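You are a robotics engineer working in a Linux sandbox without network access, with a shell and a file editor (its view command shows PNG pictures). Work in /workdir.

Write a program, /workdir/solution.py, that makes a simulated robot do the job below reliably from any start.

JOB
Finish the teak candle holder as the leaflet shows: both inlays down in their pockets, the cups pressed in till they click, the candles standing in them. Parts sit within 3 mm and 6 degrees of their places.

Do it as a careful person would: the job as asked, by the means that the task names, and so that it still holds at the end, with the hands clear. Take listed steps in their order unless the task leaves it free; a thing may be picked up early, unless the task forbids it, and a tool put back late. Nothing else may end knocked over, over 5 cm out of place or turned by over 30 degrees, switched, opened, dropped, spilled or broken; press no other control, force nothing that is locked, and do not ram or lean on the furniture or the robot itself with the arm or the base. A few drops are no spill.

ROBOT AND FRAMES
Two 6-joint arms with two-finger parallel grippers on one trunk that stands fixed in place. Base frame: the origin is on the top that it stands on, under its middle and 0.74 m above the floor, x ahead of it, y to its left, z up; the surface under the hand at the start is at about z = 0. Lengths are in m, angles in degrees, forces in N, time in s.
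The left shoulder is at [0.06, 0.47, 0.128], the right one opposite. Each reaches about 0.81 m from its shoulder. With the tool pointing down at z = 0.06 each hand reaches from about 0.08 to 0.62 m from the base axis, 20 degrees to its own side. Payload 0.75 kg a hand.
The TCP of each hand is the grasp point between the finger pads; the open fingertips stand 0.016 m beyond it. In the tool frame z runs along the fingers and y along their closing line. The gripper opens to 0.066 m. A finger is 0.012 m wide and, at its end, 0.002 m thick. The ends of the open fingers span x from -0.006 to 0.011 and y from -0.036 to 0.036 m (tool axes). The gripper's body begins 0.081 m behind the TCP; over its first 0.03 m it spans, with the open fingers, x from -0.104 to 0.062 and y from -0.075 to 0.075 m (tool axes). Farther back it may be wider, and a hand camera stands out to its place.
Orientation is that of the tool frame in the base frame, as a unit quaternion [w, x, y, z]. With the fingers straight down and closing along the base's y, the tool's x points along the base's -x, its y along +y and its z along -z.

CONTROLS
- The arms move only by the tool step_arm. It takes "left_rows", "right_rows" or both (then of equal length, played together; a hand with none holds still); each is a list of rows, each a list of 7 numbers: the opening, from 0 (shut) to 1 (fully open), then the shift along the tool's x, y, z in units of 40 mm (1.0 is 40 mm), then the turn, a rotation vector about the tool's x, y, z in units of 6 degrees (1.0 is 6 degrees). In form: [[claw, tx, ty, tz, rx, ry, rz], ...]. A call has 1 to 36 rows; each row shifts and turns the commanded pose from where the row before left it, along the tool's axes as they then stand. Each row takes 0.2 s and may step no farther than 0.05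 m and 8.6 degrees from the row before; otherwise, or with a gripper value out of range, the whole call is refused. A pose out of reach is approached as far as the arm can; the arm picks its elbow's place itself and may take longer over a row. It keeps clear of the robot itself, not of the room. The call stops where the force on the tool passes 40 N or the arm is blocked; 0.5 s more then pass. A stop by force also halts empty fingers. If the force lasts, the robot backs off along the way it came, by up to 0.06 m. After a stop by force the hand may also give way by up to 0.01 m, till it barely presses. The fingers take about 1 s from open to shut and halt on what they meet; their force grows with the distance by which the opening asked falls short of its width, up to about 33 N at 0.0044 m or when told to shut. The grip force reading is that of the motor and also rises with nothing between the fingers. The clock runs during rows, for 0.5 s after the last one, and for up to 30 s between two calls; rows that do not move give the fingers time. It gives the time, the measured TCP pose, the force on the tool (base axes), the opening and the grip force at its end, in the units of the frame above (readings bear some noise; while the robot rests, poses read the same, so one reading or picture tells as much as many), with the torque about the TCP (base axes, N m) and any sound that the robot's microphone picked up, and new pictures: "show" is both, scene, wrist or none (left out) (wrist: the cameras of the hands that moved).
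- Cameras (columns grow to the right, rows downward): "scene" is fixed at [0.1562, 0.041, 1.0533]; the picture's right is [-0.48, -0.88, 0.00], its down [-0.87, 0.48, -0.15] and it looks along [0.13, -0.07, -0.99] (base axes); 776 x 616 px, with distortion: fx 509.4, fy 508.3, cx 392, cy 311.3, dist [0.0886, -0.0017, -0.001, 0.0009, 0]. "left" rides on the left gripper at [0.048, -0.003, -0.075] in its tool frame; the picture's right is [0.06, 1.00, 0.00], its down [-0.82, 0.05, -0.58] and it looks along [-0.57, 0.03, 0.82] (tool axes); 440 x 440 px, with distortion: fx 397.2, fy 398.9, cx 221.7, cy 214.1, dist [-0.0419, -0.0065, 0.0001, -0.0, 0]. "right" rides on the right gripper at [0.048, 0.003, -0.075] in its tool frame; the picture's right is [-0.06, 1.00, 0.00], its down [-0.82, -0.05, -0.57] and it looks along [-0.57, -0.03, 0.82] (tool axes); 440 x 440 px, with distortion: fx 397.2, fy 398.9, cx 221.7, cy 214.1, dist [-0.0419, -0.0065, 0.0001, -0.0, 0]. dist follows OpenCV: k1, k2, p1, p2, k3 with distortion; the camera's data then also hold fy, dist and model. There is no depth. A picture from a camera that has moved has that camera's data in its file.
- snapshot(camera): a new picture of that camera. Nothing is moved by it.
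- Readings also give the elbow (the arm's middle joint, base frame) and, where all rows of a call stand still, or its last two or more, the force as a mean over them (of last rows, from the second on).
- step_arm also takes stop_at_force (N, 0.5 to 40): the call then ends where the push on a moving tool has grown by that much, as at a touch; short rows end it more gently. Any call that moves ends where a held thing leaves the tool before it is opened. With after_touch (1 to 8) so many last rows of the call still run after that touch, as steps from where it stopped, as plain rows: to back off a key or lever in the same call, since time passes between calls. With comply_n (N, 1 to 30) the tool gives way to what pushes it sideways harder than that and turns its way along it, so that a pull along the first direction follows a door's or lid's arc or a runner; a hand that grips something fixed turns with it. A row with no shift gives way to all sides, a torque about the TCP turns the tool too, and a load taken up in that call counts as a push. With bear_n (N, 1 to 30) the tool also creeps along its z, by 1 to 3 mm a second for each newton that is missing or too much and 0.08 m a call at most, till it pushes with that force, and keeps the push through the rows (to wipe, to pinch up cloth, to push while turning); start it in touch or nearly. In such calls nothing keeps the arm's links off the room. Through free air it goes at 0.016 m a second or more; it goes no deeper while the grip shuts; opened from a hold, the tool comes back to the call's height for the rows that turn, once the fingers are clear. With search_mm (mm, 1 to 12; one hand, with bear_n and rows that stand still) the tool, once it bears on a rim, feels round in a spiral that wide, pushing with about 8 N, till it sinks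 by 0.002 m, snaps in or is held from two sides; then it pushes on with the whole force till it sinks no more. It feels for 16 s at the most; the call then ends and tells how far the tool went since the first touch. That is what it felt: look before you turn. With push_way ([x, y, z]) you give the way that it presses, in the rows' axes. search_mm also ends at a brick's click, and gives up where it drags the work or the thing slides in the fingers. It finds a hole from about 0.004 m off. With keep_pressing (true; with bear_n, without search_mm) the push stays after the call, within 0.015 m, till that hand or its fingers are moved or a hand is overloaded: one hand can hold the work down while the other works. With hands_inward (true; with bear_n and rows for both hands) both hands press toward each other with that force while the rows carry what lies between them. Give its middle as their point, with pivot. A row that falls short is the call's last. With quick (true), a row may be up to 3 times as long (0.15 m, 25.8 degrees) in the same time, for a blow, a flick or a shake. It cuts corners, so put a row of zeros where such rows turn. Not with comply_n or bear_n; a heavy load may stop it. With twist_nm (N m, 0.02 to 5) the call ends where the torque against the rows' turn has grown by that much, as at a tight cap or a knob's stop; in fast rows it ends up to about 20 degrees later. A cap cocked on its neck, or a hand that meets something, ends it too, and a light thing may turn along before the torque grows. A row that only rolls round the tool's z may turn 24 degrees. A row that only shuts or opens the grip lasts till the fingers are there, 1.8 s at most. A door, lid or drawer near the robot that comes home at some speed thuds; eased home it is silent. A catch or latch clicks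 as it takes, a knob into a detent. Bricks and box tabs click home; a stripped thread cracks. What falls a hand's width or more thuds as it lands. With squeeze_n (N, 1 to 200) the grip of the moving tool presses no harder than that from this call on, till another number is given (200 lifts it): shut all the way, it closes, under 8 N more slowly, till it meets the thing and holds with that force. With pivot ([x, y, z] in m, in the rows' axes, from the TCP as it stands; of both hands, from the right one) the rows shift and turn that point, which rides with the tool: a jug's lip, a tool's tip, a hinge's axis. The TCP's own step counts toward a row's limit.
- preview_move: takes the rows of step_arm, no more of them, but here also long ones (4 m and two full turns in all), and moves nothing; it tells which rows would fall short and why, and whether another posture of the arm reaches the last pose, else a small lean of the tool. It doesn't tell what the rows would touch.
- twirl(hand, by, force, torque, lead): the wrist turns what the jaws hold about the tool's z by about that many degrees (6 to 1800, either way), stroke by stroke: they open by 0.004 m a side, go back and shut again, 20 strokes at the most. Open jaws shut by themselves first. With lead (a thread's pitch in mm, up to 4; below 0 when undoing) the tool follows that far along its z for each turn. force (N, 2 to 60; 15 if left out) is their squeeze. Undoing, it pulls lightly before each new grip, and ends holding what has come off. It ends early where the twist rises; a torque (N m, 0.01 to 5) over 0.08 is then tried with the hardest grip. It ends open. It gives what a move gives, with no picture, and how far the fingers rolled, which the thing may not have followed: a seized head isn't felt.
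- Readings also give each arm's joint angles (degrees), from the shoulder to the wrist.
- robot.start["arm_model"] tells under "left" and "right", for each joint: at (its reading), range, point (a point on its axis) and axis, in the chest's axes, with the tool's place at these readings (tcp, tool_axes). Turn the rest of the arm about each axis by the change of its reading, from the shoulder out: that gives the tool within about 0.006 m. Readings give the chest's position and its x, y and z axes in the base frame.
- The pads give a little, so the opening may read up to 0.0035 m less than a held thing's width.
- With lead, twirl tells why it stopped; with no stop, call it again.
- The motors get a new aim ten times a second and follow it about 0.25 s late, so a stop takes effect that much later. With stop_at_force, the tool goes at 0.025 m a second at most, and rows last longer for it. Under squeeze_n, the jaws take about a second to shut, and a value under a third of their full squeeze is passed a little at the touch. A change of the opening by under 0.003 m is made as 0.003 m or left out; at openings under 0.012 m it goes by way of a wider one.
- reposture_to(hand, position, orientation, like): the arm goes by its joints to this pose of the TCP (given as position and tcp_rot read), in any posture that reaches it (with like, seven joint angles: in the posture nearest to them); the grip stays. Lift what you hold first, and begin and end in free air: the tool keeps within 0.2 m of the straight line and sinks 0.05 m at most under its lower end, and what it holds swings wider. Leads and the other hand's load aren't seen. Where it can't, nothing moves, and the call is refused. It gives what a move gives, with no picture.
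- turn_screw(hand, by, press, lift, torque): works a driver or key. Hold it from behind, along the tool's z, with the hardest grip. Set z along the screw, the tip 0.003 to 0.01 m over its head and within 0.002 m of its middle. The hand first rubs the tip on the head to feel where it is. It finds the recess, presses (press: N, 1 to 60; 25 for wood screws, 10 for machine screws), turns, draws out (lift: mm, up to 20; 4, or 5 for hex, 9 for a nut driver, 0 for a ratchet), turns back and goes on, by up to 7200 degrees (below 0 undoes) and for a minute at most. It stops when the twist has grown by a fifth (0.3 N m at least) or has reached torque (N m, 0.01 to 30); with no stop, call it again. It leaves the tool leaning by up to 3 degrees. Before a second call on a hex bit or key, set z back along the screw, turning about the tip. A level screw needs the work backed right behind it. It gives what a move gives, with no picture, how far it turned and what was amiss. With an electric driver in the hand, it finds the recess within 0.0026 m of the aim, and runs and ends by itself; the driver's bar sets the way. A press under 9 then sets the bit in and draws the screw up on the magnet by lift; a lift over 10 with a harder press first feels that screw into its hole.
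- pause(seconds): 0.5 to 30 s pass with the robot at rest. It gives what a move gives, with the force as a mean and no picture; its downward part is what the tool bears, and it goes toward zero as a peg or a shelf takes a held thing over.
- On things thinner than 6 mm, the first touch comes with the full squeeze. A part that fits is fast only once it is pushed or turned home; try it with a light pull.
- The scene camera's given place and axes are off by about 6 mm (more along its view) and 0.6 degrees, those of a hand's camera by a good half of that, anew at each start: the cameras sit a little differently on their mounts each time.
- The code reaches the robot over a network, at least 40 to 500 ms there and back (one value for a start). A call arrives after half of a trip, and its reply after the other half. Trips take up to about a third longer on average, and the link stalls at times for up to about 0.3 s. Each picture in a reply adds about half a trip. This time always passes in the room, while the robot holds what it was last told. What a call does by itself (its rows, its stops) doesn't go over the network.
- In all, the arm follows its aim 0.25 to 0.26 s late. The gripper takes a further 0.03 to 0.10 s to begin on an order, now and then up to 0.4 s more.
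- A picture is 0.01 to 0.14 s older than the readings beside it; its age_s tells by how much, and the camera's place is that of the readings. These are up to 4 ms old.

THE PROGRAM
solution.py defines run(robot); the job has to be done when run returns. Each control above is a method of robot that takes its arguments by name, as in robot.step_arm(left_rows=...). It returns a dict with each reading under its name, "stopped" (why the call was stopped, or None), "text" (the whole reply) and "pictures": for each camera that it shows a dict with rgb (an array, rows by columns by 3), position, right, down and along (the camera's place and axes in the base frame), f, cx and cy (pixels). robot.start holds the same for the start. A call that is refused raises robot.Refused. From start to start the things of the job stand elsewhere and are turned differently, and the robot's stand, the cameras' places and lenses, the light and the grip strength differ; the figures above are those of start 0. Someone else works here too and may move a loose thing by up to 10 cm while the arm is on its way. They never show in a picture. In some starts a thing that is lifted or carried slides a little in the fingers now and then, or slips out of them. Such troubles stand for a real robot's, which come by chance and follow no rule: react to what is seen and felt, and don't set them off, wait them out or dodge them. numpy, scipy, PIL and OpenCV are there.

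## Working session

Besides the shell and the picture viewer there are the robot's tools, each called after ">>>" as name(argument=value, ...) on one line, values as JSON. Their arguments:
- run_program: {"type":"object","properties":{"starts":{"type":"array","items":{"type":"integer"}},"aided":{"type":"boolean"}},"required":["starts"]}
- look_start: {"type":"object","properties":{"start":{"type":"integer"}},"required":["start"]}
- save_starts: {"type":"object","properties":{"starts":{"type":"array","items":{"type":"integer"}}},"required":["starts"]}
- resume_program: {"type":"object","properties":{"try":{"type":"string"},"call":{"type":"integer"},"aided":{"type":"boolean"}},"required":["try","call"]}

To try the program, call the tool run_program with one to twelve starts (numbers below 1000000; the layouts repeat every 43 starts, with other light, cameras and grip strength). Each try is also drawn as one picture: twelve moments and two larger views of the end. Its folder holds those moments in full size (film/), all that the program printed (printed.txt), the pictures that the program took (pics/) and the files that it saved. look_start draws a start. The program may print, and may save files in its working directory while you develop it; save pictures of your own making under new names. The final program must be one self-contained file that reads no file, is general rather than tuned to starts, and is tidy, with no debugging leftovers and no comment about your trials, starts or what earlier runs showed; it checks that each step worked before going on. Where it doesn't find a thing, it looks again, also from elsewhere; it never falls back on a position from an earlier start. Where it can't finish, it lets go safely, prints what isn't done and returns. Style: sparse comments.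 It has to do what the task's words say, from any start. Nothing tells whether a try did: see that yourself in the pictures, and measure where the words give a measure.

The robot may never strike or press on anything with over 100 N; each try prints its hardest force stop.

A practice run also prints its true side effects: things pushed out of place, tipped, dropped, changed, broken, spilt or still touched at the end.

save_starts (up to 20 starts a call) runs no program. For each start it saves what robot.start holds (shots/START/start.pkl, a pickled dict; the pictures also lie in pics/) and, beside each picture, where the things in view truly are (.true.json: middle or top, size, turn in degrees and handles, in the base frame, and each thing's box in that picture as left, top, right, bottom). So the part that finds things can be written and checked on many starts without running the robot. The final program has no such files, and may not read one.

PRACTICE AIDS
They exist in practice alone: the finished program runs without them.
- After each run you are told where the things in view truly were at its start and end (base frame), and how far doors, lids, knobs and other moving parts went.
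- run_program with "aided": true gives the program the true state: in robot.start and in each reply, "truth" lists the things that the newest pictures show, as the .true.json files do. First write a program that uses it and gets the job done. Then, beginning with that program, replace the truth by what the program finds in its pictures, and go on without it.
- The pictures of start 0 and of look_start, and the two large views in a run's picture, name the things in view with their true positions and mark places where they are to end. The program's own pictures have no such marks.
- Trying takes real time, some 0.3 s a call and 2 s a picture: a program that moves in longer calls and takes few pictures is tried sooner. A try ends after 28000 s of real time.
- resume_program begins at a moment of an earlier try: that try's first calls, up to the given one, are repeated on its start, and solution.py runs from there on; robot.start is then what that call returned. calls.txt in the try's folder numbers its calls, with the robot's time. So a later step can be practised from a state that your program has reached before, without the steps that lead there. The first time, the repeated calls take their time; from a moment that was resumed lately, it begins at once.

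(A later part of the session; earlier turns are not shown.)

```bash
cd /workdir && ls -la . src dev runs | head -100
```

```text
.:
total 116
drwxr-xr-x  8 agent agent  4096 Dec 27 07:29 .
drwxr-xr-x 22 root  root   4096 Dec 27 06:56 ..
drwxr-xr-x  2 agent agent  4096 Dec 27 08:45 dev
drwxr-xr-x  2 agent agent  4096 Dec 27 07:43 pics
drwxr-xr-x 16 agent agent  4096 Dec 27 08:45 runs
drwxr-xr-x 62 agent agent  4096 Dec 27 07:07 shots
-rw-r--r--  1 agent agent 74683 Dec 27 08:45 solution.py
drwxr-xr-x  2 agent agent  4096 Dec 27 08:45 src
drwxr-xr-x  3 agent agent  4096 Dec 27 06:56 start0
-rw-r--r--  1 agent agent   779 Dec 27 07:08 summ.py

dev:
total 145568
drwxr-xr-x 2 agent agent      4096 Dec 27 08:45 .
drwxr-xr-x 8 agent agent      4096 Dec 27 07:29 ..
-rw-r--r-- 1 agent agent       614 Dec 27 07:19 an2.py
-rw-r--r-- 1 agent agent      1668 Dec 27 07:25 an3.py
-rw-r--r-- 1 agent agent       304 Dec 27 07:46 build.py
-rw-r--r-- 1 agent agent 101460026 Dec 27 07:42 col007.pkl
-rw-r--r-- 1 agent agent      1056 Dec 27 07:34 common.py
-rw-r--r-- 1 agent agent      1291 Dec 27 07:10 e1.py
-rw-r--r-- 1 agent agent      1437 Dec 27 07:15 e2.py
-rw-r--r-- 1 agent agent      2344 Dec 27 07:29 e3.py
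-rw-r--r-- 1 agent agent      1321 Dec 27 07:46 e4.py
-rw-r--r-- 1 agent agent      1382 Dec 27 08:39 err007.pkl
-rw-r--r-- 1 agent agent      1933 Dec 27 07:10 explib.py
-rw-r--r-- 1 agent agent    139935 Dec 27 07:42 gt007.pkl
-rw-r--r-- 1 agent agent       543 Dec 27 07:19 kin0.py
-rw-r--r-- 1 agent agent       731 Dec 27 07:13 meas1.py
-rw-r--r-- 1 agent agent      3769 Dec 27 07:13 meas2.py
-rw-r--r-- 1 agent agent      1877 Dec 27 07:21 meas3.py
-rw-r--r-- 1 agent agent      1448 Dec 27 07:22 meas4.py
-rw-r--r-- 1 agent agent      2338 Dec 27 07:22 meas5.py
-rw-r--r-- 1 agent agent      1195 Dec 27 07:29 mock0.py
-rw-r--r-- 1 agent agent       880 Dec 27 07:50 plot.py
-rw-r--r-- 1 agent agent       967 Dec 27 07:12 sheet.py
-rw-r--r-- 1 agent agent      1152 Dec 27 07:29 shim.py
-rw-r--r-- 1 agent agent  47290977 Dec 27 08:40 slabviews.pkl
-rw-r--r-- 1 agent agent      2894 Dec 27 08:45 spy.py
-rw-r--r-- 1 agent agent      1254 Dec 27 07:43 t_col.py
-rw-r--r-- 1 agent agent      1491 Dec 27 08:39 t_crack.py
-rw-r--r-- 1 agent agent      2873 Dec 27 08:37 t_det.py
-rw-r--r-- 1 agent agent      1729 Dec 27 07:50 t_e4.py
-rw-r--r-- 1 agent agent       813 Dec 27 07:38 t_fing.py
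-rw-r--r-- 1 agent agent      3234 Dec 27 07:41 t_parts.py
-rw-r--r-- 1 agent agent      1631 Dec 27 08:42 t_plan.py
-rw-r--r-- 1 agent agent      1725 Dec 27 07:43 t_prof.py
-rw-r--r-- 1 agent agent      1090 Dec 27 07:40 t_slab.py
-rw-r--r-- 1 agent agent       723 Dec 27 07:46 t_stic.py
-rw-r--r-- 1 agent agent       687 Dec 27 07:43 t_tint.py
-rw-r--r-- 1 agent agent       595 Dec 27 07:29 truthlib.py
-rw-r--r-- 1 agent agent      2400 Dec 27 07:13 v0.py
-rw-r--r-- 1 agent agent      2090 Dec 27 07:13 views0.pkl
-rw-r--r-- 1 agent agent      1225 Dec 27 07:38 viz.py
-rw-r--r-- 1 agent agent       935 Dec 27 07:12 zoom.py

runs:
total 64
drwxr-xr-x 16 agent agent 4096 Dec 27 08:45 .
drwxr-xr-x  8 agent agent 4096 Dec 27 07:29 ..
drwxr-xr-x  3 agent agent 4096 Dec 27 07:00 002_start1
drwxr-xr-x  4 agent agent 4096 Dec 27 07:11 005_start0
drwxr-xr-x  4 agent agent 4096 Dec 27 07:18 006_start0
drwxr-xr-x  4 agent agent 4096 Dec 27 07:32 007_start12
drwxr-xr-x  4 agent agent 4096 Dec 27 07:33 007_start20
drwxr-xr-x  4 agent agent 4096 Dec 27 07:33 007_start28
drwxr-xr-x  4 agent agent 4096 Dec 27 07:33 007_start3
drwxr-xr-x  4 agent agent 4096 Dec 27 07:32 007_start31
drwxr-xr-x  4 agent agent 4096 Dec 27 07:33 007_start42
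drwxr-xr-x  4 agent agent 4096 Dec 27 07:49 008_start0
drwxr-xr-x  4 agent agent 4096 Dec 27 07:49 008_start31
drwxr-xr-x  4 agent agent 4096 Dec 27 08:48 009_start0
drwxr-xr-x  4 agent agent 4096 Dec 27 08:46 009_start14
drwxr-xr-x  4 agent agent 4096 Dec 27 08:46 009_start30

src:
total 92
drwxr-xr-x 2 agent agent  4096 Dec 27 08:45 .
drwxr-xr-x 8 agent agent  4096 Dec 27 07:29 ..
-rw-r--r-- 1 agent agent  9108 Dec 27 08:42 a_geometry.py
-rw-r--r-- 1 agent agent 19740 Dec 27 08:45 b_vision.py
-rw-r--r-- 1 agent agent 12492 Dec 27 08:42 c_arm.py
-rw-r--r-- 1 agent agent 13818 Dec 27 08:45 d_scene.py
-rw-r--r-- 1 agent agent  5536 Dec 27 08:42 e_plan.py
-rw-r--r-- 1 agent agent  9943 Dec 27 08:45 f_task.py
```

```bash
cd /workdir && cat src/a_geometry.py src/c_arm.py
```

```text
"""Assembles the teak candle holder: two inlays, three cups, three candles.

The arms' readings are too rough for the fits, so every pick and insertion is steered by fitting edge
models of the parts and of the slab to the hand cameras' pictures. Lengths are in m, angles in radians.
"""
import itertools
from collections import namedtuple
from functools import cached_property

import cv2
import numpy as np
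from scipy.spatial.transform import Rotation

MM = 1e-3
DEG = np.pi / 180
UP = np.array([0.0, 0.0, 1.0])
BOARD_Z = 9 * MM
SLAB_Z = 99 * MM
inv = np.linalg.inv
norm = np.linalg.norm


class Trouble(Exception):
    """A step did not work; the caller looks again and tries anew."""


# ---------------------------------------------------------------- frames

def turn(axis, angle):
    """Turns about x, y or z as 4 x 4 frames, for one angle or an array of them."""
    angle = np.asarray(angle, float)
    i, j = {'x': (1, 2), 'y': (2, 0), 'z': (0, 1)}[axis]
    frames = np.tile(np.eye(4), angle.shape + (1, 1))
    frames[..., i, i] = frames[..., j, j] = np.cos(angle)
    frames[..., j, i] = np.sin(angle)
    frames[..., i, j] = -np.sin(angle)
    return frames


def shift(x=0.0, y=0.0, z=0.0):
    offset = np.stack(np.broadcast_arrays(x, y, z), -1)
    frames = np.tile(np.eye(4), offset.shape[:-1] + (1, 1))
    frames[..., :3, 3] = offset
    return frames


def frame(rotation, position):
    result = shift(*position)
    result[:3, :3] = rotation
    return result


def to_frame(step):
    return frame(Rotation.from_rotvec(step[3:]).as_matrix(), step[:3])


def to_step(pose):
    return np.r_[pose[:3, 3], Rotation.from_matrix(pose[:3, :3]).as_rotvec()]


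def carry(pose, points):
    return points @ np.swapaxes(pose[..., :3, :3], -1, -2) + (
        pose[..., None, :3, 3] if pose.ndim > 2 else pose[:3, 3])


def about(point, motion):
    return shift(*point) @ motion @ shift(*-np.asarray(point))


def unit(vectors):
    return vectors / np.maximum(norm(vectors, axis=-1, keepdims=True), 1e-12)


def heading(pose):
    return np.arctan2(pose[1, 0], pose[0, 0])


def lean(pose):
    return np.arccos(np.clip(pose[..., 2, 2], -1, 1))


def grid(*axes):
    return [a.ravel() for a in np.meshgrid(*axes, indexing='ij')]


def facing(azimuth, tilt):
    """Tool axes with the camera looking along azimuth and the fingers leaning that way by tilt."""
    return turn('z', azimuth) @ turn('y', np.pi - np.asarray(tilt))


# ---------------------------------------------------------------- shapes

def segment(a, b, count):
    a, b = np.asarray(a, float), np.asarray(b, float)
    points = a + (b - a) * ((np.arange(count) + 0.7) / (count + 0.4))[:, None]
    return np.hstack([points, np.tile(unit(b - a), (count, 1))])


def outline(corners, z, spacing):
    corners = np.c_[corners, np.full(len(corners), z)]
    return np.vstack([segment(a, b, int(norm(b - a) / spacing) + 1)
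                      for a, b in zip(corners, np.roll(corners, -1, 0))])


def ring(radius, z, count, x=0.0):
    a = np.arange(count) * 2 * np.pi / count
    return np.c_[x + radius * np.cos(a), radius * np.sin(a), np.full(count, z), -np.sin(a), np.cos(a), 0 * a]


def butterfly(end, waist, length):
    return np.array([(-end, -length), (end, -length), (waist, 0), (end, length), (-end, length), (-waist, 0)])


def segment_distance(points, a, b):
    along = b - a
    share = np.clip(((points - a) * along).sum(-1) / (along * along).sum(-1), 0, 1)
    return norm(points - a - share[..., None] * along, axis=-1)


def box_distance(points, half):
    d = np.abs(points) - half
    return norm(np.maximum(d, 0), axis=-1) + np.minimum(d.max(-1), 0)


class Round:
    """A turned part standing on its origin. Edges are rows of point and tangent."""

    def __init__(self, profile, rings, bore=None):
        self.radii, self.levels = np.array(profile, float).T * MM
        self.rings = np.vstack([ring(r * MM, z * MM, count) for r, z, count in rings])
        self.bore = None if bore is None else np.array(bore, float).T * MM
        self.height = self.levels[-1]
        self.middle = np.array([0, 0, self.height / 2])
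        self.span = np.hypot(self.radii.max(), self.height / 2)
        self.hull = np.vstack([ring(r, z, 16)[:, :3] for r, z in zip(self.radii, self.levels)])
        z = np.linspace(9 * MM, self.height - 9 * MM, int(self.height / 0.011))
        self.balls = np.c_[0 * z, 0 * z, z, np.interp(z, self.levels, self.radii)]

    def distance(self, points):
        r, z = np.hypot(points[..., 0], points[..., 1]), points[..., 2]
        side, end = r - np.interp(z, self.levels, self.radii), np.abs(z - self.height / 2) - self.height / 2
        d = np.hypot(np.maximum(side, 0), np.maximum(end, 0)) + np.minimum(np.maximum(side, end), 0)
        if self.bore is not None:
            d = np.maximum(d, np.minimum(np.interp(z, self.bore[1], self.bore[0]) - r, z - self.bore[1, 0]))
        return d

    def edges(self, eye):
        """The sharp rings, and the outline as seen from the eye."""
        found = [self.rings]
        toward, away = np.arctan2(eye[1], eye[0]), max(np.hypot(eye[0], eye[1]), 1e-6)
        before = None
        for r0, r1, z0, z1 in zip(self.radii, self.radii[1:], self.levels, self.levels[1:]):
            cosine = (r0 + (r1 - r0) * (eye[2] - z0) / (z1 - z0)) / away
            if abs(cosine) < 0.95 and z1 - z0 > MM:
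                for a in toward + np.array([1, -1]) * np.arccos(cosine):
                    c, s = np.cos(a), np.sin(a)
                    count = max(3, int((z1 - z0) / 0.002))
                    found.append(segment((r0 * c, r0 * s, z0), (r1 * c, r1 * s, z1), count))
            if before is not None and cosine < before and np.abs(self.rings[:, 2] - z0).min() > MM:
                arc = ring(r0, z0, 40)
                side = np.cos(np.arctan2(arc[:, 1], arc[:, 0]) - toward)
                found.append(arc[(side > cosine) & (side < before)])
            before = cosine
        return np.vstack(found)


class Inlay:
    height = 24 * MM
    corners = butterfly(12, 5, 24) * MM
    middle = np.array([0, 0, height / 2])
    span = 30 * MM
    hull = np.vstack([np.c_[corners, np.zeros(6)], np.c_[corners, np.full(6, height)]])
    balls = np.array([(0, y, 12, 13) for y in (-13, 0, 13)]) * MM

    def __init__(self):
        self.lines = np.vstack([outline(self.corners, 0, 2.5 * MM), outline(self.corners, self.height, 2 * MM)]
                               + [segment((x, y, 0), (x, y, self.height), 9) for x, y in self.corners])

    def distance(self, points):
        x, y = np.abs(points[..., 0]), np.abs(points[..., 1])
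        d = np.stack([0.96 * (x - np.interp(y, [0, 24 * MM], [5 * MM, 12 * MM])), y - 24 * MM,
                      np.abs(points[..., 2] - self.height / 2) - self.height / 2], -1)
        return norm(np.maximum(d, 0), axis=-1) + np.minimum(d.max(-1), 0)

    def edges(self, eye):
        return self.lines


class Block:
    """A box that hangs below its origin."""

    def __init__(self, *size):
        self.half = np.array(size) * MM / 2
        self.middle = np.array([0, 0, -self.half[2]])
        self.span = norm(self.half)
        self.hull = self.middle + self.half * np.array(list(itertools.product((-1, 1), repeat=3)))

    def distance(self, points):
        return box_distance(points - self.middle, self.half)


class Slab(Block):
    """Its edge rows carry a weight: the rounded outer edges count for less."""

    def __init__(self):
        super().__init__(270, 90, 90)
        sharp = np.vstack([ring(HOLE_RADIUS, 0, 44, x) for x in HOLES]
                          + [outline(POCKET + [x, 0], 0, 2.5 * MM) for x in POCKETS])
        outer = outline(np.array([(-1, -1), (1, -1), (1, 1), (-1, 1)]) * (self.half[:2] - 0.5 * MM), 0, 7 * MM)
        self.lines = np.vstack([np.c_[sharp, np.ones(len(sharp))], np.c_[outer, np.full(len(outer), 0.08)]])

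    def edges(self, eye):
        return self.lines


def candle(length):
    return Round([(11, 0), (11, length - 32), (9.3, length - 10), (3, length)], [(11, 0, 36), (3, length, 10)])


HOLES = np.array([-96, 0, 96]) * MM
POCKETS = np.array([-48, 48]) * MM
HOLE_RADIUS = 14.1 * MM
POCKET = butterfly(12.55, 5.4, 24.6) * MM
POCKET_DEPTH = 10 * MM
SPIGOT = 18 * MM
CUP_FLOOR = 7 * MM
SLAB = Slab()
RACK = Block(190, 54, 24)
INLAY = Inlay()
CUP = Round([(12, 0), (13.4, 3), (13.4, 17.99), (18, 18), (18, 20.2), (13.5, 22.1), (13.5, 35), (14.6, 37)],
            [(12, 0, 30), (18, 18, 30), (18, 20.2, 44), (13.5, 22.1, 30), (14.6, 37, 44), (12.55, 37, 44)],
            bore=[(11.4, 7), (11.4, 31.5), (12.55, 37)])
CANDLES = {'short candle': candle(110), 'middling candle': candle(140), 'tall candle': candle(170)}
SHAPES = {'inlay': INLAY, 'cup': CUP, **CANDLES}


class Thing:
    def __init__(self, name, shape, pose):
        self.name, self.shape, self.pose = name, shape, pose
        self.rank = 0.0
        self.seat = None

    @property
    def centre(self):
        return carry(self.pose, self.shape.middle)

    def distance(self, points):
        return self.shape.distance(carry(inv(self.pose), points))


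# ---------------------------------------------------------------- arms

FULL_OPENING = 66 * MM
TIP = shift(3 * MM, 0, 15.7 * MM)
# Balls (x, y, z, radius) that cover one finger, y counted from its pad, and the rest of the hand.
FINGER_BALLS = np.array([
    (-2, 1, 15.5, 1), (7, 1, 15.5, 1), (-3, 3.5, 6, 3), (8, 3.5, 6, 3), (-6, 7, -6, 5), (10.5, 7, -6, 5),
    (-10, 12, -20, 8), (13, 12, -20, 8), (-19, 18, -42, 12), (0, 18, -42, 12), (21, 18, -42, 12),
    (-12, 19, -64, 13), (12, 19, -64, 13)]) * MM
HAND_BALLS = np.array(
    [(x, y, -88, 15) for x in (-9, 9) for y in range(-66, 67, 22)]
    + [(x, y, z, r) for x, z, r in ((-102, -117, 21), (-78, -127, 17)) for y in (-14, 14)]
    + [(52, 0, -85, 13), (32, 0, -88, 8), (-13, 0, -116, 30), (-30, 0, -97, 12), (-55, 0, -127, 14),
       (0, 0, -155, 36), (0, 0, -200, 42)]) * MM
JOINT_LOW = np.array([-110, -95, 24, -120, 12, -168]) * DEG
JOINT_HIGH = np.array([110, 66, 165, 120, 121, 168]) * DEG
STICTION = np.array([0.30, 0.65, 0.5, 0.2, 0.2, 0.3]) * DEG
STIFFNESS = np.array([45.0, 260.0, 220.0, 10.0, 37.0, 10.0])


def hand_balls(opening):
    finger = FINGER_BALLS + [0, opening / 2, 0, 0]
    return np.vstack([finger, finger * [1, -1, 1, 1], HAND_BALLS])


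class Arm:
    """Kinematics and motion of one arm. Joint angles and poses are the true ones as far as they are known."""

    def __init__(self, robot, side):
        self.robot, self.side, self.sign = robot, side, 1 if side == 'left' else -1
        model = robot.start['arm_model'][side]
        points = np.array(model['point'])
        self.shoulder = points[1] + robot.start['chest position']
        self.upper, self.fore = norm(points[3] - points[1]), norm(points[5] - points[3])
        self.hand = norm(model['tcp'] - points[5])
        self.crank = np.arcsin(60 * MM / self.upper)
        self.error = np.zeros(9)
        self.reply = robot.start
        self.command = self.read_pose()
        self.sag, self.lead = np.zeros(6), np.zeros(6)
        self.claw = 1.0
        self.mount, _ = find_mount(robot.start['pictures'][side], self.command, self.opening)
        self.template = View(robot.start['pictures'][side], self.mount)
        self.template.hide_fingers(np.eye(4), FULL_OPENING)
        self.held = self.in_hand = None
        self.sightings = 0.0

    def tool(self, q):
        """Tool frames and elbow points."""
        az, lift, bend, roll, pitch, spin = np.moveaxis(q, -1, 0)
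        elbow = shift(*self.shoulder) @ turn('z', az) @ turn('y', lift + self.crank) @ shift(z=self.upper)
        wrist = elbow @ turn('y', bend - self.crank) @ shift(z=self.fore)
        return wrist @ turn('z', roll) @ turn('y', pitch) @ turn('z', spin) @ shift(z=self.hand), elbow[..., :3, 3]

    def solve(self, poses):
        w = poses[..., :3, 3] - self.hand * poses[..., :3, 2] - self.shoulder
        az, out = np.arctan2(w[..., 1], w[..., 0]), np.hypot(w[..., 0], w[..., 1])
        cosine = (out ** 2 + w[..., 2] ** 2 - self.upper ** 2 - self.fore ** 2) / (2 * self.upper * self.fore)
        bend = np.arccos(np.clip(cosine, -1, 1))
        lift = np.arctan2(out, w[..., 2]) - np.arctan2(self.fore * np.sin(bend), self.upper + self.fore * np.cos(bend))
        m = turn('y', -lift - bend) @ turn('z', -az) @ poses
        return np.stack([az, lift - self.crank, bend + self.crank, np.arctan2(m[..., 1, 2], m[..., 0, 2]),
                         np.arccos(np.clip(m[..., 2, 2], -1, 1)), np.arctan2(m[..., 2, 1], -m[..., 2, 0])], -1)

    def joints_for(self, poses):
        return self.solve(shift(*-self.error[6:]) @ poses)

    def pose_at(self, q):
        return shift(*self.error[6:]) @ self.tool(q)[0]

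    def jacobian(self, q):
        poses = self.tool(q + 1e-5 * np.vstack([np.zeros(6), np.eye(6)]))[0]
        turns = Rotation.from_matrix(poses[1:, :3, :3] @ poses[0, :3, :3].T).as_rotvec()
        return np.hstack([poses[1:, :3, 3] - poses[0, :3, 3], turns]).T / 1e-5

    def reading(self, name):
        return self.reply[f'{self.side}_{name}']

    def read_pose(self):
        w, x, y, z = self.reading('tcp_rot')
        return frame(Rotation.from_quat([x, y, z, w]).as_matrix(), self.reading('position'))

    @property
    def q(self):
        return self.solve(self.read_pose()) + self.error[:6]

    @property
    def pose(self):
        return self.pose_at(self.q)

    @property
    def opening(self):
        return self.reading('opening')

    @property
    def load(self):
        """The held part as a list of things."""
        return [] if self.held is None else [Thing(self.held.name, self.held.shape, self.pose @ self.in_hand)]

    def view(self):
        """The hand camera's picture of this moment."""
        if self.side not in self.reply['pictures']:
            self.send([self.command], look=True)
        view = View(self.reply['pictures'][self.side], self.pose @ self.mount)
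        view.hide_fingers(self.pose, self.opening)
        return view

    def send(self, commands, look=False, **options):
        """Plays commanded poses, one a row."""
        rows = []
        for command in commands:
            step = to_step(inv(self.command) @ command)
            parts = int(max(norm(step[:3]) / 0.048, norm(step[3:]) / (8.4 * DEG))) + 1
            start = self.command
            for k in range(1, parts + 1):
                goal = start @ to_frame(step * k / parts)
                part = to_step(inv(self.command) @ goal)
                rows.append([float(v) for v in (self.claw, *part[:3] / 0.04, *part[3:] / (6 * DEG))])
                self.command = goal
        for first in range(0, len(rows), 36):
            if look and first + 36 >= len(rows):
                options['show'] = 'wrist'
            self.reply = self.robot.step_arm(**{f'{self.side}_rows': rows[first:first + 36]}, **options)
            if self.reply['stopped']:
                reason = self.reply['stopped']
                self.take_over()
                raise Trouble(f'the {self.side} arm was stopped: {reason}')

    def take_over(self):
        """Sets the commanded pose anew after a stop has left it unknown."""
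        self.command = self.tool(self.solve(self.read_pose()) + self.sag)[0]
        self.lead = np.zeros(6)
        x, y, z, w = Rotation.from_matrix(self.command[:3, :3]).as_quat().tolist()
        try:
            self.reply = self.robot.reposture_to(hand=self.side, position=self.command[:3, 3].tolist(),
                                                 orientation=[w, x, y, z], like=self.reading('joint angles'))
        except self.robot.Refused:
            pass

    def follow(self, path, look=False, free=True, extra=()):
        """Goes through the joint angles, leading each joint by its stiction so that it does arrive."""
        start = last = self.q
        commands = []
        for q in path:
            moving = np.abs(q - last) > 0.03 * DEG
            self.lead = np.where(moving, np.sign(q - last) * STICTION, self.lead)
            last = np.where(moving, q, last)
            commands.append(q - self.error[:6] + self.sag + self.lead)
        commands += [commands[-1] + more for more in extra]
        self.send(self.tool(np.array(commands))[0], look)
        if free:
            moved = np.abs(self.q - start) > 0.25 * DEG
            self.sag = self.sag + np.where(moved, 0.7, 0.3) * np.clip(path[-1] - self.q, -1.2 * DEG, 1.2 * DEG)

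    def line(self, goal, pace=0.015):
        start = self.pose
        step = to_step(inv(start) @ goal)
        count = int(max(norm(step[:3]) / pace, norm(step[3:]) / (5 * DEG))) + 1
        shares = np.r_[np.arange(1, count + 1) / (count + 0.4), 1] if count > 1 else [1.0]
        return self.joints_for(np.array([start @ to_frame(step * s) for s in shares]))

    def glide(self, goal, pace=0.015, **options):
        self.follow(self.line(goal, pace), **options)

    def travel(self, corners, look=False):
        """Follows straight joint moves between the corners, easing in and out."""
        fine = np.vstack([np.linspace(a, b, 60) for a, b in zip(corners, corners[1:])])
        poses = self.tool(fine)[0]
        turns = Rotation.from_matrix(np.swapaxes(poses[:-1, :3, :3], 1, 2) @ poses[1:, :3, :3]).magnitude()
        effort = np.max([norm(np.diff(poses[:, :3, 3], axis=0), axis=1) / 0.036, turns / (7.8 * DEG),
                         np.abs(np.diff(fine, axis=0)).max(1) / (11 * DEG)], axis=0)
        clock = np.r_[0, np.cumsum(effort + 1e-9)]
        count = int(clock[-1]) + 3
        speeds = np.minimum(1, np.minimum(np.arange(1, count + 1) / 2, np.arange(count, 0, -1) ** 1.5 / 5))
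        times = np.cumsum(speeds) / speeds.sum() * clock[-1]
        self.follow(np.stack([np.interp(times, clock, joint) for joint in fine.T], 1), look)

    def grip(self, opening, look=False):
        self.claw = float(np.clip(opening / FULL_OPENING, 0, 1))
        self.send([self.command], look)


def room_distance(points):
    """Distance to the top, the space of the leaflet behind the board, the side wall and the camera mast."""
    x, y, z = np.moveaxis(points, -1, 0)
    leaflet = np.maximum(0.86 * (0.545 - x) + 0.51 * z, np.minimum(z - 0.275, 0.74 - x))
    return np.min([z, leaflet, y + 0.64, np.hypot(x, y) - 0.05], axis=0)


def clearance(arm, q, things, balls, body=False):
    """Least distance from the balls on the tool (and from the arm, with body) to everything else."""
    poses, elbows = arm.tool(q)
    poses = shift(*arm.error[6:]) @ poses
    points, radii = carry(poses, balls[:, :3]), balls[:, 3]
    least = np.full(len(q), 1.0)
    if body:
        own = np.minimum(segment_distance(points, arm.shoulder, elbows[:, None]) - 0.045,
                         segment_distance(points, arm.shoulder, arm.shoulder * [1, 1, 0]) - 0.075)
        foot = np.maximum(norm(points[..., :2] - arm.shoulder[:2], axis=-1) - 0.115, points[..., 2] - 0.03)
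        parked = 0.38 + arm.sign * points[..., 1]
        least = (np.min([own, foot, parked], axis=0) - radii).min(1)
        wrists = poses[:, :3, 3] - arm.hand * poses[:, :3, 2]
        forearm = wrists[:, None] + (elbows - wrists)[:, None] * np.linspace(0.15, 1, 6)[:, None]
        points, radii = np.concatenate([points, forearm], 1), np.r_[radii, np.full(6, 0.04)]
    least = np.minimum(least, (room_distance(points) - radii).min(1))
    for thing in things:
        near = norm(points - thing.centre, axis=-1) < thing.shape.span + radii + 0.04
        if near.any():
            gaps = np.ones(near.shape)
            gaps[near] = thing.distance(points[near])
            least = np.minimum(least, (gaps - radii).min(1))
    return least


def in_range(q):
    return ((q > JOINT_LOW) & (q < JOINT_HIGH)).all(-1)


def find_route(arm, goal, things, rng):
    """Corners of a clear joint path to the goal: straight if possible, else by way of random postures."""
    start = arm.q
    balls = hand_balls(max(arm.opening, arm.claw * FULL_OPENING))
    if arm.held is not None:
        load = arm.held.shape.balls
        balls = np.vstack([balls, np.c_[carry(arm.in_hand, load[:, :3]), load[:, 3] + 4 * MM]])
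    weights = np.array([0.5, 0.5, 0.35, 0.15, 0.2, 0.1])
    ends = np.array([start, goal])
    tight = clearance(arm, ends, things, balls, True) - 2 * MM

    def length(a, b):
        return norm((a - b) * weights, axis=-1)

    def clear(a, b):
        q = np.linspace(a, b, int(length(a, b) / 0.008) + 2)
        needed = np.minimum(0.03, (tight + 0.2 * length(q[:, None], ends)).min(1))
        return all((clearance(arm, q[k::3], things, balls, True) >= needed[k::3]).all()
                   for k in range(min(3, len(q))))

    if clear(start, goal):
        return [start, goal]
    for spread in (0.15, 0.3, 0.5):
        trees = []
        for end in ends:
            pose = arm.pose_at(end)
            backs, ups = grid([0, 0.03, 0.06], [0, 0.03, 0.06, 0.1, 0.15, 0.2])
            near = arm.joints_for(shift(z=ups) @ pose @ shift(z=-backs))
            near = np.vstack([near, near[rng.integers(len(near), size=30)] + rng.normal(0, spread, (30, 6))])
            near = np.clip(near, np.minimum(JOINT_LOW, end), np.maximum(JOINT_HIGH, end))
            trees.append([q for q in near if clear(end, q)])
        pairs = sorted(itertools.product(*trees),
                       key=lambda p: length(start, p[0]) + length(p[0], p[1]) + length(p[1], goal))
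        for a, b in pairs[:400]:
            if clear(a, b):
                return [start, a, b, goal]
    raise Trouble(f'no clear way for the {arm.side} arm')
```

```bash
cd /workdir && cat src/b_vision.py
```

```text
# ---------------------------------------------------------------- pictures

# One finger's corners, y counted from its pad: two at the tip, four at the root.
FINGER = np.array([(8.3, 0, 15.7), (-1.4, 0, 15.4), (-26.6, 6.5, -60.2), (-26.6, 28, -60.2), (26.2, 28, -60.5),
                   (26.2, 6.5, -60.5), (8.3, 1, 15.7)]) * MM
OPPONENTS = np.array([[0.33, 0.34, 0.33], [1.2, -1.2, 0], [0.45, 0.45, -0.9]], np.float32)
DIRECTIONS = 12
MARGIN = 130


def sample(image, pixels):
    rows = pixels.reshape(len(pixels), -1, 2).astype(np.float32)
    values = cv2.remap(image, rows, None, cv2.INTER_LINEAR, borderMode=cv2.BORDER_REPLICATE)
    return values.reshape(pixels.shape[:-1] + image.shape[2:])


def camera_pose(picture):
    u, _, v = np.linalg.svd(np.array([picture['right'], picture['down'], picture['along']], float).T)
    return frame(u @ v, picture['position'])


def finger_corners(opening):
    corners = FINGER + [0, opening / 2, 0]
    return corners, corners * [1, -1, 1]


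class View:
    def __init__(self, picture, pose):
        self.pose = pose
        self.focal = np.array([picture['f'], picture.get('fy', picture['f'])])
        self.centre = np.array([picture['cx'], picture['cy']])
        self.dist = np.array(picture.get('dist', np.zeros(5)), float)
        self.rgb = picture['rgb'].astype(np.float32)
        self.size = np.array(self.rgb.shape[1::-1])
        self.image = cv2.GaussianBlur(self.rgb @ OPPONENTS.T, (0, 0), 0.9)
        self.light = cv2.GaussianBlur(self.image[..., 0], (0, 0), 5) + 14
        self.blind = np.zeros(self.light.shape, np.uint8)

    @property
    def eye(self):
        return self.pose[:3, 3]

    def project(self, points):
        points = carry(inv(self.pose), points)
        plane = points[..., :2] / np.maximum(points[..., 2:], MM)
        r2 = np.minimum((plane ** 2).sum(-1, keepdims=True), 1.2)
        return plane * (1 + r2 * (self.dist[0] + r2 * self.dist[1])) * self.focal + self.centre

    def rays(self, pixels):
        plane = bent = (np.asarray(pixels, float) - self.centre) / self.focal
        for _ in range(4):
            r2 = (plane ** 2).sum(-1, keepdims=True)
            plane = bent / (1 + r2 * (self.dist[0] + r2 * self.dist[1]))
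        return np.concatenate([plane, np.ones_like(plane[..., :1])], -1) @ self.pose[:3, :3].T

    def ground(self, pixels, z):
        """Where the pixels' rays reach the height z."""
        rays = self.rays(pixels)
        return self.eye + rays * (z - self.eye[2]) / np.minimum(rays[..., 2:], -0.05)

    def shows(self, pixels):
        inside = ((pixels > 2) & (pixels < self.size - 3)).all(-1)
        return inside & (sample(self.blind, np.clip(pixels, -9, 2000)) == 0)

    def silhouette(self, points):
        mask = np.zeros_like(self.blind)
        pixels = np.clip(self.project(points), -3000, 3000)
        return cv2.fillConvexPoly(mask, cv2.convexHull(np.round(pixels).astype(np.int32)), 1)

    def hide_fingers(self, tool, opening):
        left, right = (self.silhouette(carry(tool, corners)) for corners in finger_corners(opening))
        self.blind = cv2.dilate(left | right, np.ones((9, 9), np.uint8))

    @cached_property
    def halved(self):
        (f, fy), (cx, cy) = self.focal / 2, self.centre / 2 - 0.25
        rgb = cv2.resize(self.rgb, None, fx=0.5, fy=0.5, interpolation=cv2.INTER_AREA)
        view = View(dict(rgb=rgb, f=f, fy=fy, cx=cx, cy=cy, dist=self.dist), self.pose)
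        view.blind = np.ascontiguousarray(self.blind[::2, ::2])
        return view

    @cached_property
    def room(self):
        """Each pixel's distance from the picture's border and the fingers."""
        return cv2.distanceTransform(np.pad(1 - self.blind, 1), cv2.DIST_L2, 3)[1:-1, 1:-1]

    @cached_property
    def evidence(self):
        """How much each pixel looks like each material. The tint does not change with the light's warmth."""
        red, green, blue = np.moveaxis(np.log(cv2.GaussianBlur(self.rgb, (0, 0), 1.8) + 4), -1, 0)
        tint = red - 1.68 * green + 0.68 * blue
        bare = (self.blind == 0) & (tint > -0.14) & (tint < 0.06)
        if bare.sum() > 5000:
            tint = tint - np.clip(np.percentile(tint[bare], 65), -0.05, 0.04)
        width = int(np.clip(0.012 * self.focal[0] / norm(self.ground(self.centre, 0.02) - self.eye), 8, 35)) * 2 + 1

        def contrast(values, scale):
            usual = np.median(values[bare]) if bare.any() else 0
            small = np.clip(128 + 40 * np.where(bare, values - usual, 0)[::4, ::4] / scale, 0, 255).astype(np.uint8)
            around = cv2.resize(cv2.medianBlur(small, width).astype(np.float32), tuple(map(int, self.size)))
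            return (values - usual) / scale - (around - 128) / 40

        bright, paler, bluer = contrast(green, 0.35), contrast(-tint, 0.05), contrast(blue - green, 0.1)
        yellow = np.clip((-tint - 0.11) / 0.06, 0, 1)
        plain = (cv2.dilate(yellow, np.ones((7, 7))) < 0.9) & (tint < 0.05)
        maps = {'slab': (tint - 0.03) / 0.05, 'cup': yellow * (red > green - 0.01),
                'short candle': yellow * (red < green - 0.01),
                'inlay': plain * (0.7 * np.minimum(paler, 1.1) + 0.4 * np.clip(bright, -0.2, 1) * (bluer < 0.3)),
                'middling candle': plain * (bluer - 0.3), 'tall candle': plain * np.minimum(bright, 1.8 + bluer)}
        return {name: np.clip(values, 0, 1).astype(np.float32) for name, values in maps.items()}

    @cached_property
    def edge_maps(self):
        """For each direction of the normal, how much of an edge lies at or next to each pixel."""
        gx, gy = (cv2.Sobel(self.image, cv2.CV_32F, *d, scale=1 / 8) / self.light[..., None] for d in ((1, 0), (0, 1)))
        xx, xy, yy = ((a * b).sum(-1) for a, b in ((gx, gx), (gx, gy), (gy, gy)))
        maps = []
        for a in np.arange(DIRECTIONS) * np.pi / DIRECTIONS:
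            across = np.maximum(np.cos(a) ** 2 * xx + np.sin(2 * a) * xy + np.sin(a) ** 2 * yy, 0)
            strength = np.maximum(np.sqrt(across) - np.sqrt(np.maximum(xx + yy - across, 0)), 0)
            strength = cv2.GaussianBlur(saturate(strength).astype(np.float32), (0, 0), 1.0)
            maps.append(np.pad(np.where(self.blind, 0, strength - 0.2), MARGIN).astype(np.float32))
        return np.array(maps)


def saturate(strength):
    return strength ** 2 / (strength ** 2 + 0.025 ** 2)


def hidden(points, eye, thing, own=False):
    """Which points the thing hides from the eye."""
    rays = unit(eye - points)
    if own:
        steps = np.array([0.6, 1.2, 2, 3, 4.5, 6.5, 9, 12, 15, 19, 24, 30, 38]) * MM + np.zeros((len(points), 1))
        slack = -0.2 * MM
    else:
        nearest = ((thing.centre - points) * rays).sum(1, keepdims=True)
        steps = np.clip(nearest + np.linspace(-1, 1, 25) * thing.shape.span, 0, norm(eye - points, axis=1)[:, None])
        slack = np.minimum(0.1 * steps - 0.3 * MM, 2 * MM)
    return (thing.distance(points[:, None] + rays[:, None] * steps[..., None]) < slack).any(1)


def visible_edges(view, thing, others):
    """The thing's edge rows that nothing hides, in its own frame."""
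    edges = thing.shape.edges(carry(inv(thing.pose), view.eye))
    points = carry(thing.pose, edges[:, :3])
    seen = ~hidden(points, view.eye, thing, own=True)
    for other in others:
        if segment_distance(other.centre, thing.centre, view.eye) < thing.shape.span + other.shape.span:
            seen &= ~hidden(points, view.eye, other)
    return edges[seen]


def trace(view, pose, edges):
    """Pixels and unit normals of edge rows."""
    pixels = view.project(carry(pose, edges[:, :3]))
    along = unit(view.project(carry(pose, edges[:, :3] + 1e-4 * edges[:, 3:6])) - pixels)
    return pixels, along[:, ::-1] * [1, -1]


def slide(view, thing, others, reach, level=True):
    """Shifts the thing in the picture, by up to reach pixels, to where its edges match best."""
    edges = visible_edges(view, thing, others)
    pixels, normals = trace(view, thing.pose, edges)
    reach = int(min(reach, MARGIN // 2 - 1))
    near = ((pixels > -reach) & (pixels < view.size + reach)).all(1)
    if near.sum() < 8:
        return -1.0, thing.pose
    bins = np.round(np.arctan2(normals[:, 1], normals[:, 0]) / np.pi * DIRECTIONS).astype(int) % DIRECTIONS
    total = np.zeros((2 * reach + 1, 2 * reach + 1), np.float32)
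    for (u, v), k in zip(np.round(pixels[near]).astype(int) + MARGIN, bins[near]):
        total += view.edge_maps[k, v - reach:v + reach + 1, u - reach:u + reach + 1]
    v, u = np.unravel_index(total.argmax(), total.shape)
    middle = carry(thing.pose, edges[near, :3].mean(0))
    pixel = view.project(middle) + [u - reach, v - reach]
    if level:
        goal = view.ground(pixel, middle[2])
    else:
        goal = view.eye + view.rays(pixel) * ((middle - view.eye) @ view.pose[:3, 2])
    return total.max() / (near.sum() + 20), shift(*goal - middle) @ thing.pose


Fit = namedtuple('Fit', 'pose score count covariance')


def fit(view, thing, others, spread, anchor=None, start=None, reaches=(6, 4, 3, 2, 2)):
    """Refines the thing's pose on the picture's edges.

    The pose it has is the prior, with the spread (six figures) about the anchor frame. The score is
    the share of its visible edges that the picture bears out.
    """
    anchor = shift(*thing.centre) if anchor is None else anchor
    local = inv(anchor) @ thing.pose
    step = np.zeros(6) if start is None else to_step(inv(anchor) @ start @ inv(local))
    prior = np.diag(np.asarray(spread, float) ** -2)
    for reach in reaches:
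        moved = anchor @ to_frame(step)
        edges = visible_edges(view, Thing(thing.name, thing.shape, moved @ local), others)
        if len(edges) >= 8:
            edges = edges[view.shows(view.project(carry(moved @ local, edges[:, :3])))]
        if len(edges) < 8:
            return Fit(thing.pose, 0.0, 0, inv(prior))
        pixels, normals = trace(view, moved @ local, edges)
        offsets, strength = nearest_edges(view, pixels, normals, reach)
        points = carry(moved @ local, edges[:, :3])
        pull = np.stack([((view.project(points + 1e-5 * axis) - pixels) * normals).sum(1) / 1e-5
                         for axis in anchor[:3, :3].T], 1)
        slopes = np.hstack([pull, np.cross((points - moved[:3, 3]) @ anchor[:3, :3], pull)])
        trust = strength * (edges[:, 6] if edges.shape[1] > 6 else 1)
        change = np.zeros(6)
        for _ in range(4):
            weights = trust / (1 + ((offsets - slopes @ change) / (0.3 * reach)) ** 2) ** 2
            information = slopes.T * weights @ slopes + prior
            change = np.linalg.solve(information, slopes.T @ (weights * offsets) - prior @ step)
        step = np.r_[step[:3] + change[:3],
                     (Rotation.from_rotvec(change[3:]) * Rotation.from_rotvec(step[3:])).as_rotvec()]
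    support = strength * np.exp(-((offsets - slopes @ change) / 1.3) ** 2)
    return Fit(anchor @ to_frame(step) @ local, support.mean(), len(edges), inv(information))


def locate(view, thing, others, guesses, reach, spread, level=True, anchor=None, tries=3, loose=False):
    """Tries the guessed poses all over reach pixels and returns the best fit.

    With loose, the prior is the guess rather than the pose that the thing has.
    """
    coarse = view.halved if reach > 28 else view
    reach *= coarse.focal[0] / view.focal[0]
    slid = [slide(coarse, Thing(thing.name, thing.shape, guess), others, reach, level) for guess in guesses]
    fits = []
    for _, pose in sorted(slid, key=lambda found: -found[0])[:tries]:
        prior = Thing(thing.name, thing.shape, pose) if loose else thing
        rough = fit(coarse, prior, others, spread, anchor, pose, reaches=(6, 4, 3))
        fits.append(fit(view, prior, others, spread, anchor, rough.pose, reaches=(3, 2, 2)))
    return max(fits, key=explained)


def explained(found):
    return (found.score - 0.3) * found.count / (found.count + 80)


def nearest_edges(view, pixels, normals, reach):
    """Along each normal, the offset and the strength of the likeliest edge."""
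    s = np.arange(-reach - 1, reach + 1.1, 0.5)
    line = pixels[:, None] + normals[:, None] * s[:, None]
    side = 1.3 * normals[:, None, ::-1] * [1, -1]
    profile = (sample(view.image, line - side) + sample(view.image, line) + sample(view.image, line + side)) / 3
    slope = norm(profile[:, 2:] - profile[:, :-2], axis=-1) / sample(view.light, pixels)[:, None]
    before, here, after = slope[:, :-2], slope[:, 1:-1], slope[:, 2:]
    peak = (here >= before) & (here > after) & view.shows(line[:, 2:-2])
    offsets = s[2:-2] + 0.25 * (before - after) / np.minimum(before - 2 * here + after, -1e-9)
    best = np.where(peak, saturate(here) * here ** 0.25 * np.exp(-(s[2:-2] / reach) ** 2), 0).argmax(1)
    rows = np.arange(len(pixels)), best
    return np.where(peak, offsets, 0)[rows], (saturate(here) * peak)[rows]


class Fingers:
    """The edges of both fingers that the hand's camera sees against the room."""
    middle, span = np.zeros(3), 0.08

    def __init__(self, opening):
        self.lines = np.vstack([segment(a, a + (b - a) * share, count) for c in finger_corners(opening)
                                for a, b, share, count in ((c[0], c[1], 1, 10), (c[1], c[2], 0.7, 24),
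                                                           (c[6], c[4], 0.4, 20))])

    def distance(self, points):
        return np.ones(points.shape[:-1])

    def edges(self, eye):
        return self.lines


def find_mount(picture, tool, opening):
    """The camera's true place on the hand, from where it sees the fingers."""
    mount = inv(tool) @ camera_pose(picture)
    guesses = [shift(*mount[:3, 2] * depth) for depth in np.arange(-11, 11.1, 1.25) * MM]
    found = locate(View(picture, mount), Thing('fingers', Fingers(opening), np.eye(4)), [], guesses, 55,
                   [3 * MM] * 3 + [0.35 * DEG] * 3, False, mount)
    return inv(found.pose) @ mount, found.score


# ---------------------------------------------------------------- finding things

CELL = 3 * MM
TOP = np.stack(np.meshgrid(np.arange(0.03, 0.58, CELL), np.arange(-0.6, 0.58, CELL), 0, indexing='ij'), -1)[:, :, 0]


def from_above(view, image, levels):
    """The image laid on the top at each height; NaN where it is out of sight."""
    pixels = [np.clip(view.project(TOP + z * UP), -9, 2000) for z in levels]
    return np.array([np.where(view.shows(p), sample(image, p), np.nan) for p in pixels])


def peak(scores):
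    index = np.unravel_index(scores.argmax(), scores.shape)
    return scores[index], TOP[index]


def spot_slab(view):
    """The likeliest pose of the slab by its teak footprint, and the share of the footprint that shows."""
    layers = from_above(view, view.evidence['slab'], [0.025, 0.06, SLAB_Z - 4 * MM])
    footprint = np.where(np.isnan(layers[-1]), 0, 2 * np.nan_to_num(layers, nan=1).min(0) - 1).astype(np.float32)
    offsets = np.stack(np.meshgrid(*[np.arange(-48, 49) * CELL] * 2, 0, indexing='ij'), -1)[:, :, 0]
    found = []
    for yaw in np.arange(0, 180, 3) * DEG:
        inside = (SLAB.distance(carry(turn('z', -yaw), offsets - 0.01 * UP)) < 0).astype(np.float32)
        share, place = peak(cv2.filter2D(footprint, -1, inside / inside.sum(), borderType=cv2.BORDER_CONSTANT))
        found.append((shift(*place + SLAB_Z * UP) @ turn('z', yaw), share))
    return max(found, key=lambda f: f[1])


def stances(name, lying):
    """Ways in which a part can rest: how odd each is, and its poses with the middle over the origin."""
    shape = SHAPES[name]
    halves, circle = np.arange(0, 180, 12) * DEG, np.arange(0, 360, 15) * DEG
    if name == 'inlay':
        leaning = [turn(axis, a * DEG) for axis in 'xy' for a in (-18, 18)]
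        ways = [(0, [np.eye(4)], halves, 12), (0.04, leaning, halves, 13), (0.04, [turn('y', np.pi / 2)], halves, 10),
                (0.12, [turn('x', np.pi / 2)], halves, 24)]
    elif name == 'cup':
        ways = [(0, [np.eye(4)], [0], 18.5), (0.04, [turn('y', 77 * DEG)], circle, 15),
                (0.08, [turn('y', 102 * DEG)], circle, 15), (0.1, [turn('y', np.pi)], [0], 18.5)]
    elif lying:
        ways = [(0, [turn('y', np.pi / 2)], np.arange(0, 360, 6) * DEG, 11)]
    else:
        ways = [(0, [np.eye(4)], [0], shape.height / 2 / MM)]
    return [(odd, [shift(z=(6 + z) * MM) @ turn('z', a) @ tip @ shift(*-shape.middle) for a in yaws for tip in tips])
            for odd, tips, yaws, z in ways]


def agreement(view, thing, usable):
    """How much more the thing's outline holds of its material than a band round it does."""
    inside = view.silhouette(carry(thing.pose, thing.shape.hull))
    band = (cv2.dilate(inside, np.ones((15, 15))) > cv2.dilate(inside, np.ones((5, 5)))) & usable
    inside = (inside > 0) & usable
    if inside.sum() < 150 or band.sum() < 50:
        return 0.0
    return view.evidence[thing.name][inside].mean() - view.evidence[thing.name][band].mean()


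def free_pixels(view, things):
    usable = view.blind == 0
    for thing in things:
        if thing.name != 'rack' and carry(inv(view.pose), thing.centre)[2] > 0.03:
            usable &= view.silhouette(carry(thing.pose, thing.shape.hull)) == 0
    return usable


def identify(view, name, place, others, lying=False):
    """The part's best stance near the place, with its merit."""
    shape, usable = SHAPES[name], free_pixels(view, others)
    reach = (0.07 if lying else 0.016) * view.focal[0] / norm(place - view.eye)
    outward = unit((place - view.eye) * [1, 1, 0])
    tilt = {'inlay': 5, 'cup': 4}.get(name, 1.5) * DEG
    best, merit = None, 0
    for odd, poses in stances(name, lying):
        steps = np.arange(-4, 5) * 0.012 if name in CANDLES else [-0.008, 0, 0.008]
        guesses = [shift(*place + outward * d) @ pose for pose in poses for d in (steps if len(poses) == 1 else [0])]
        found = locate(view, Thing(name, shape, guesses[0]), others, guesses, reach,
                       [0.01, 0.01, 4 * MM, tilt, tilt, 0.2], loose=True)
        thing = Thing(name, shape, found.pose)
        whole = found.count / max(len(visible_edges(view, thing, [])), 1)
        match = agreement(view, thing, usable)
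        value = explained(found) + 0.3 * match - odd
        if found.score > 0.45 and match > 0.2 and value > merit:
            best, merit = thing if whole > 0.6 else None, value
    return best, merit


def discover(view, name, others, lying=False):
    """All parts of this name that the view shows, besides the others."""
    shape, found = SHAPES[name], []
    standing = name in CANDLES and not lying
    levels = np.linspace(0.045, shape.height - 0.01, 6) if standing else [0.024]
    layers = from_above(view, view.evidence[name] * free_pixels(view, others), levels)
    scores = np.nan_to_num(layers, nan=0.2).mean(0).astype(np.float32)
    scores = cv2.GaussianBlur(scores, (0, 0), 1.0 if standing else 2.4)
    distance = norm(TOP - view.eye, axis=-1)
    scores[(distance > min(0.56, 1.9 * view.eye[2])) | (room_distance(TOP + 0.04 * UP) < 0.005)] = 0
    if standing:
        scores[norm((TOP - view.eye)[..., :2], axis=-1) < 0.05] = 0
    for _ in range(4):
        score, place = peak(scores)
        if score < 0.36:
            break
        thing, merit = identify(view, name, place, others + [t for t, _ in found], lying)
        scores[norm(TOP - place, axis=-1) < 0.022] = 0
        if thing and merit > (0.38 if name in CANDLES else 0.34):
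            found.append((thing, merit))
            covered = cv2.dilate(view.silhouette(carry(thing.pose, shape.hull)), np.ones((9, 9)))
            scores[np.nan_to_num(from_above(view, covered, levels)).max(0) > 0] = 0
    return sorted(found, key=lambda f: -f[1])[:1 if name in CANDLES else 3]
```

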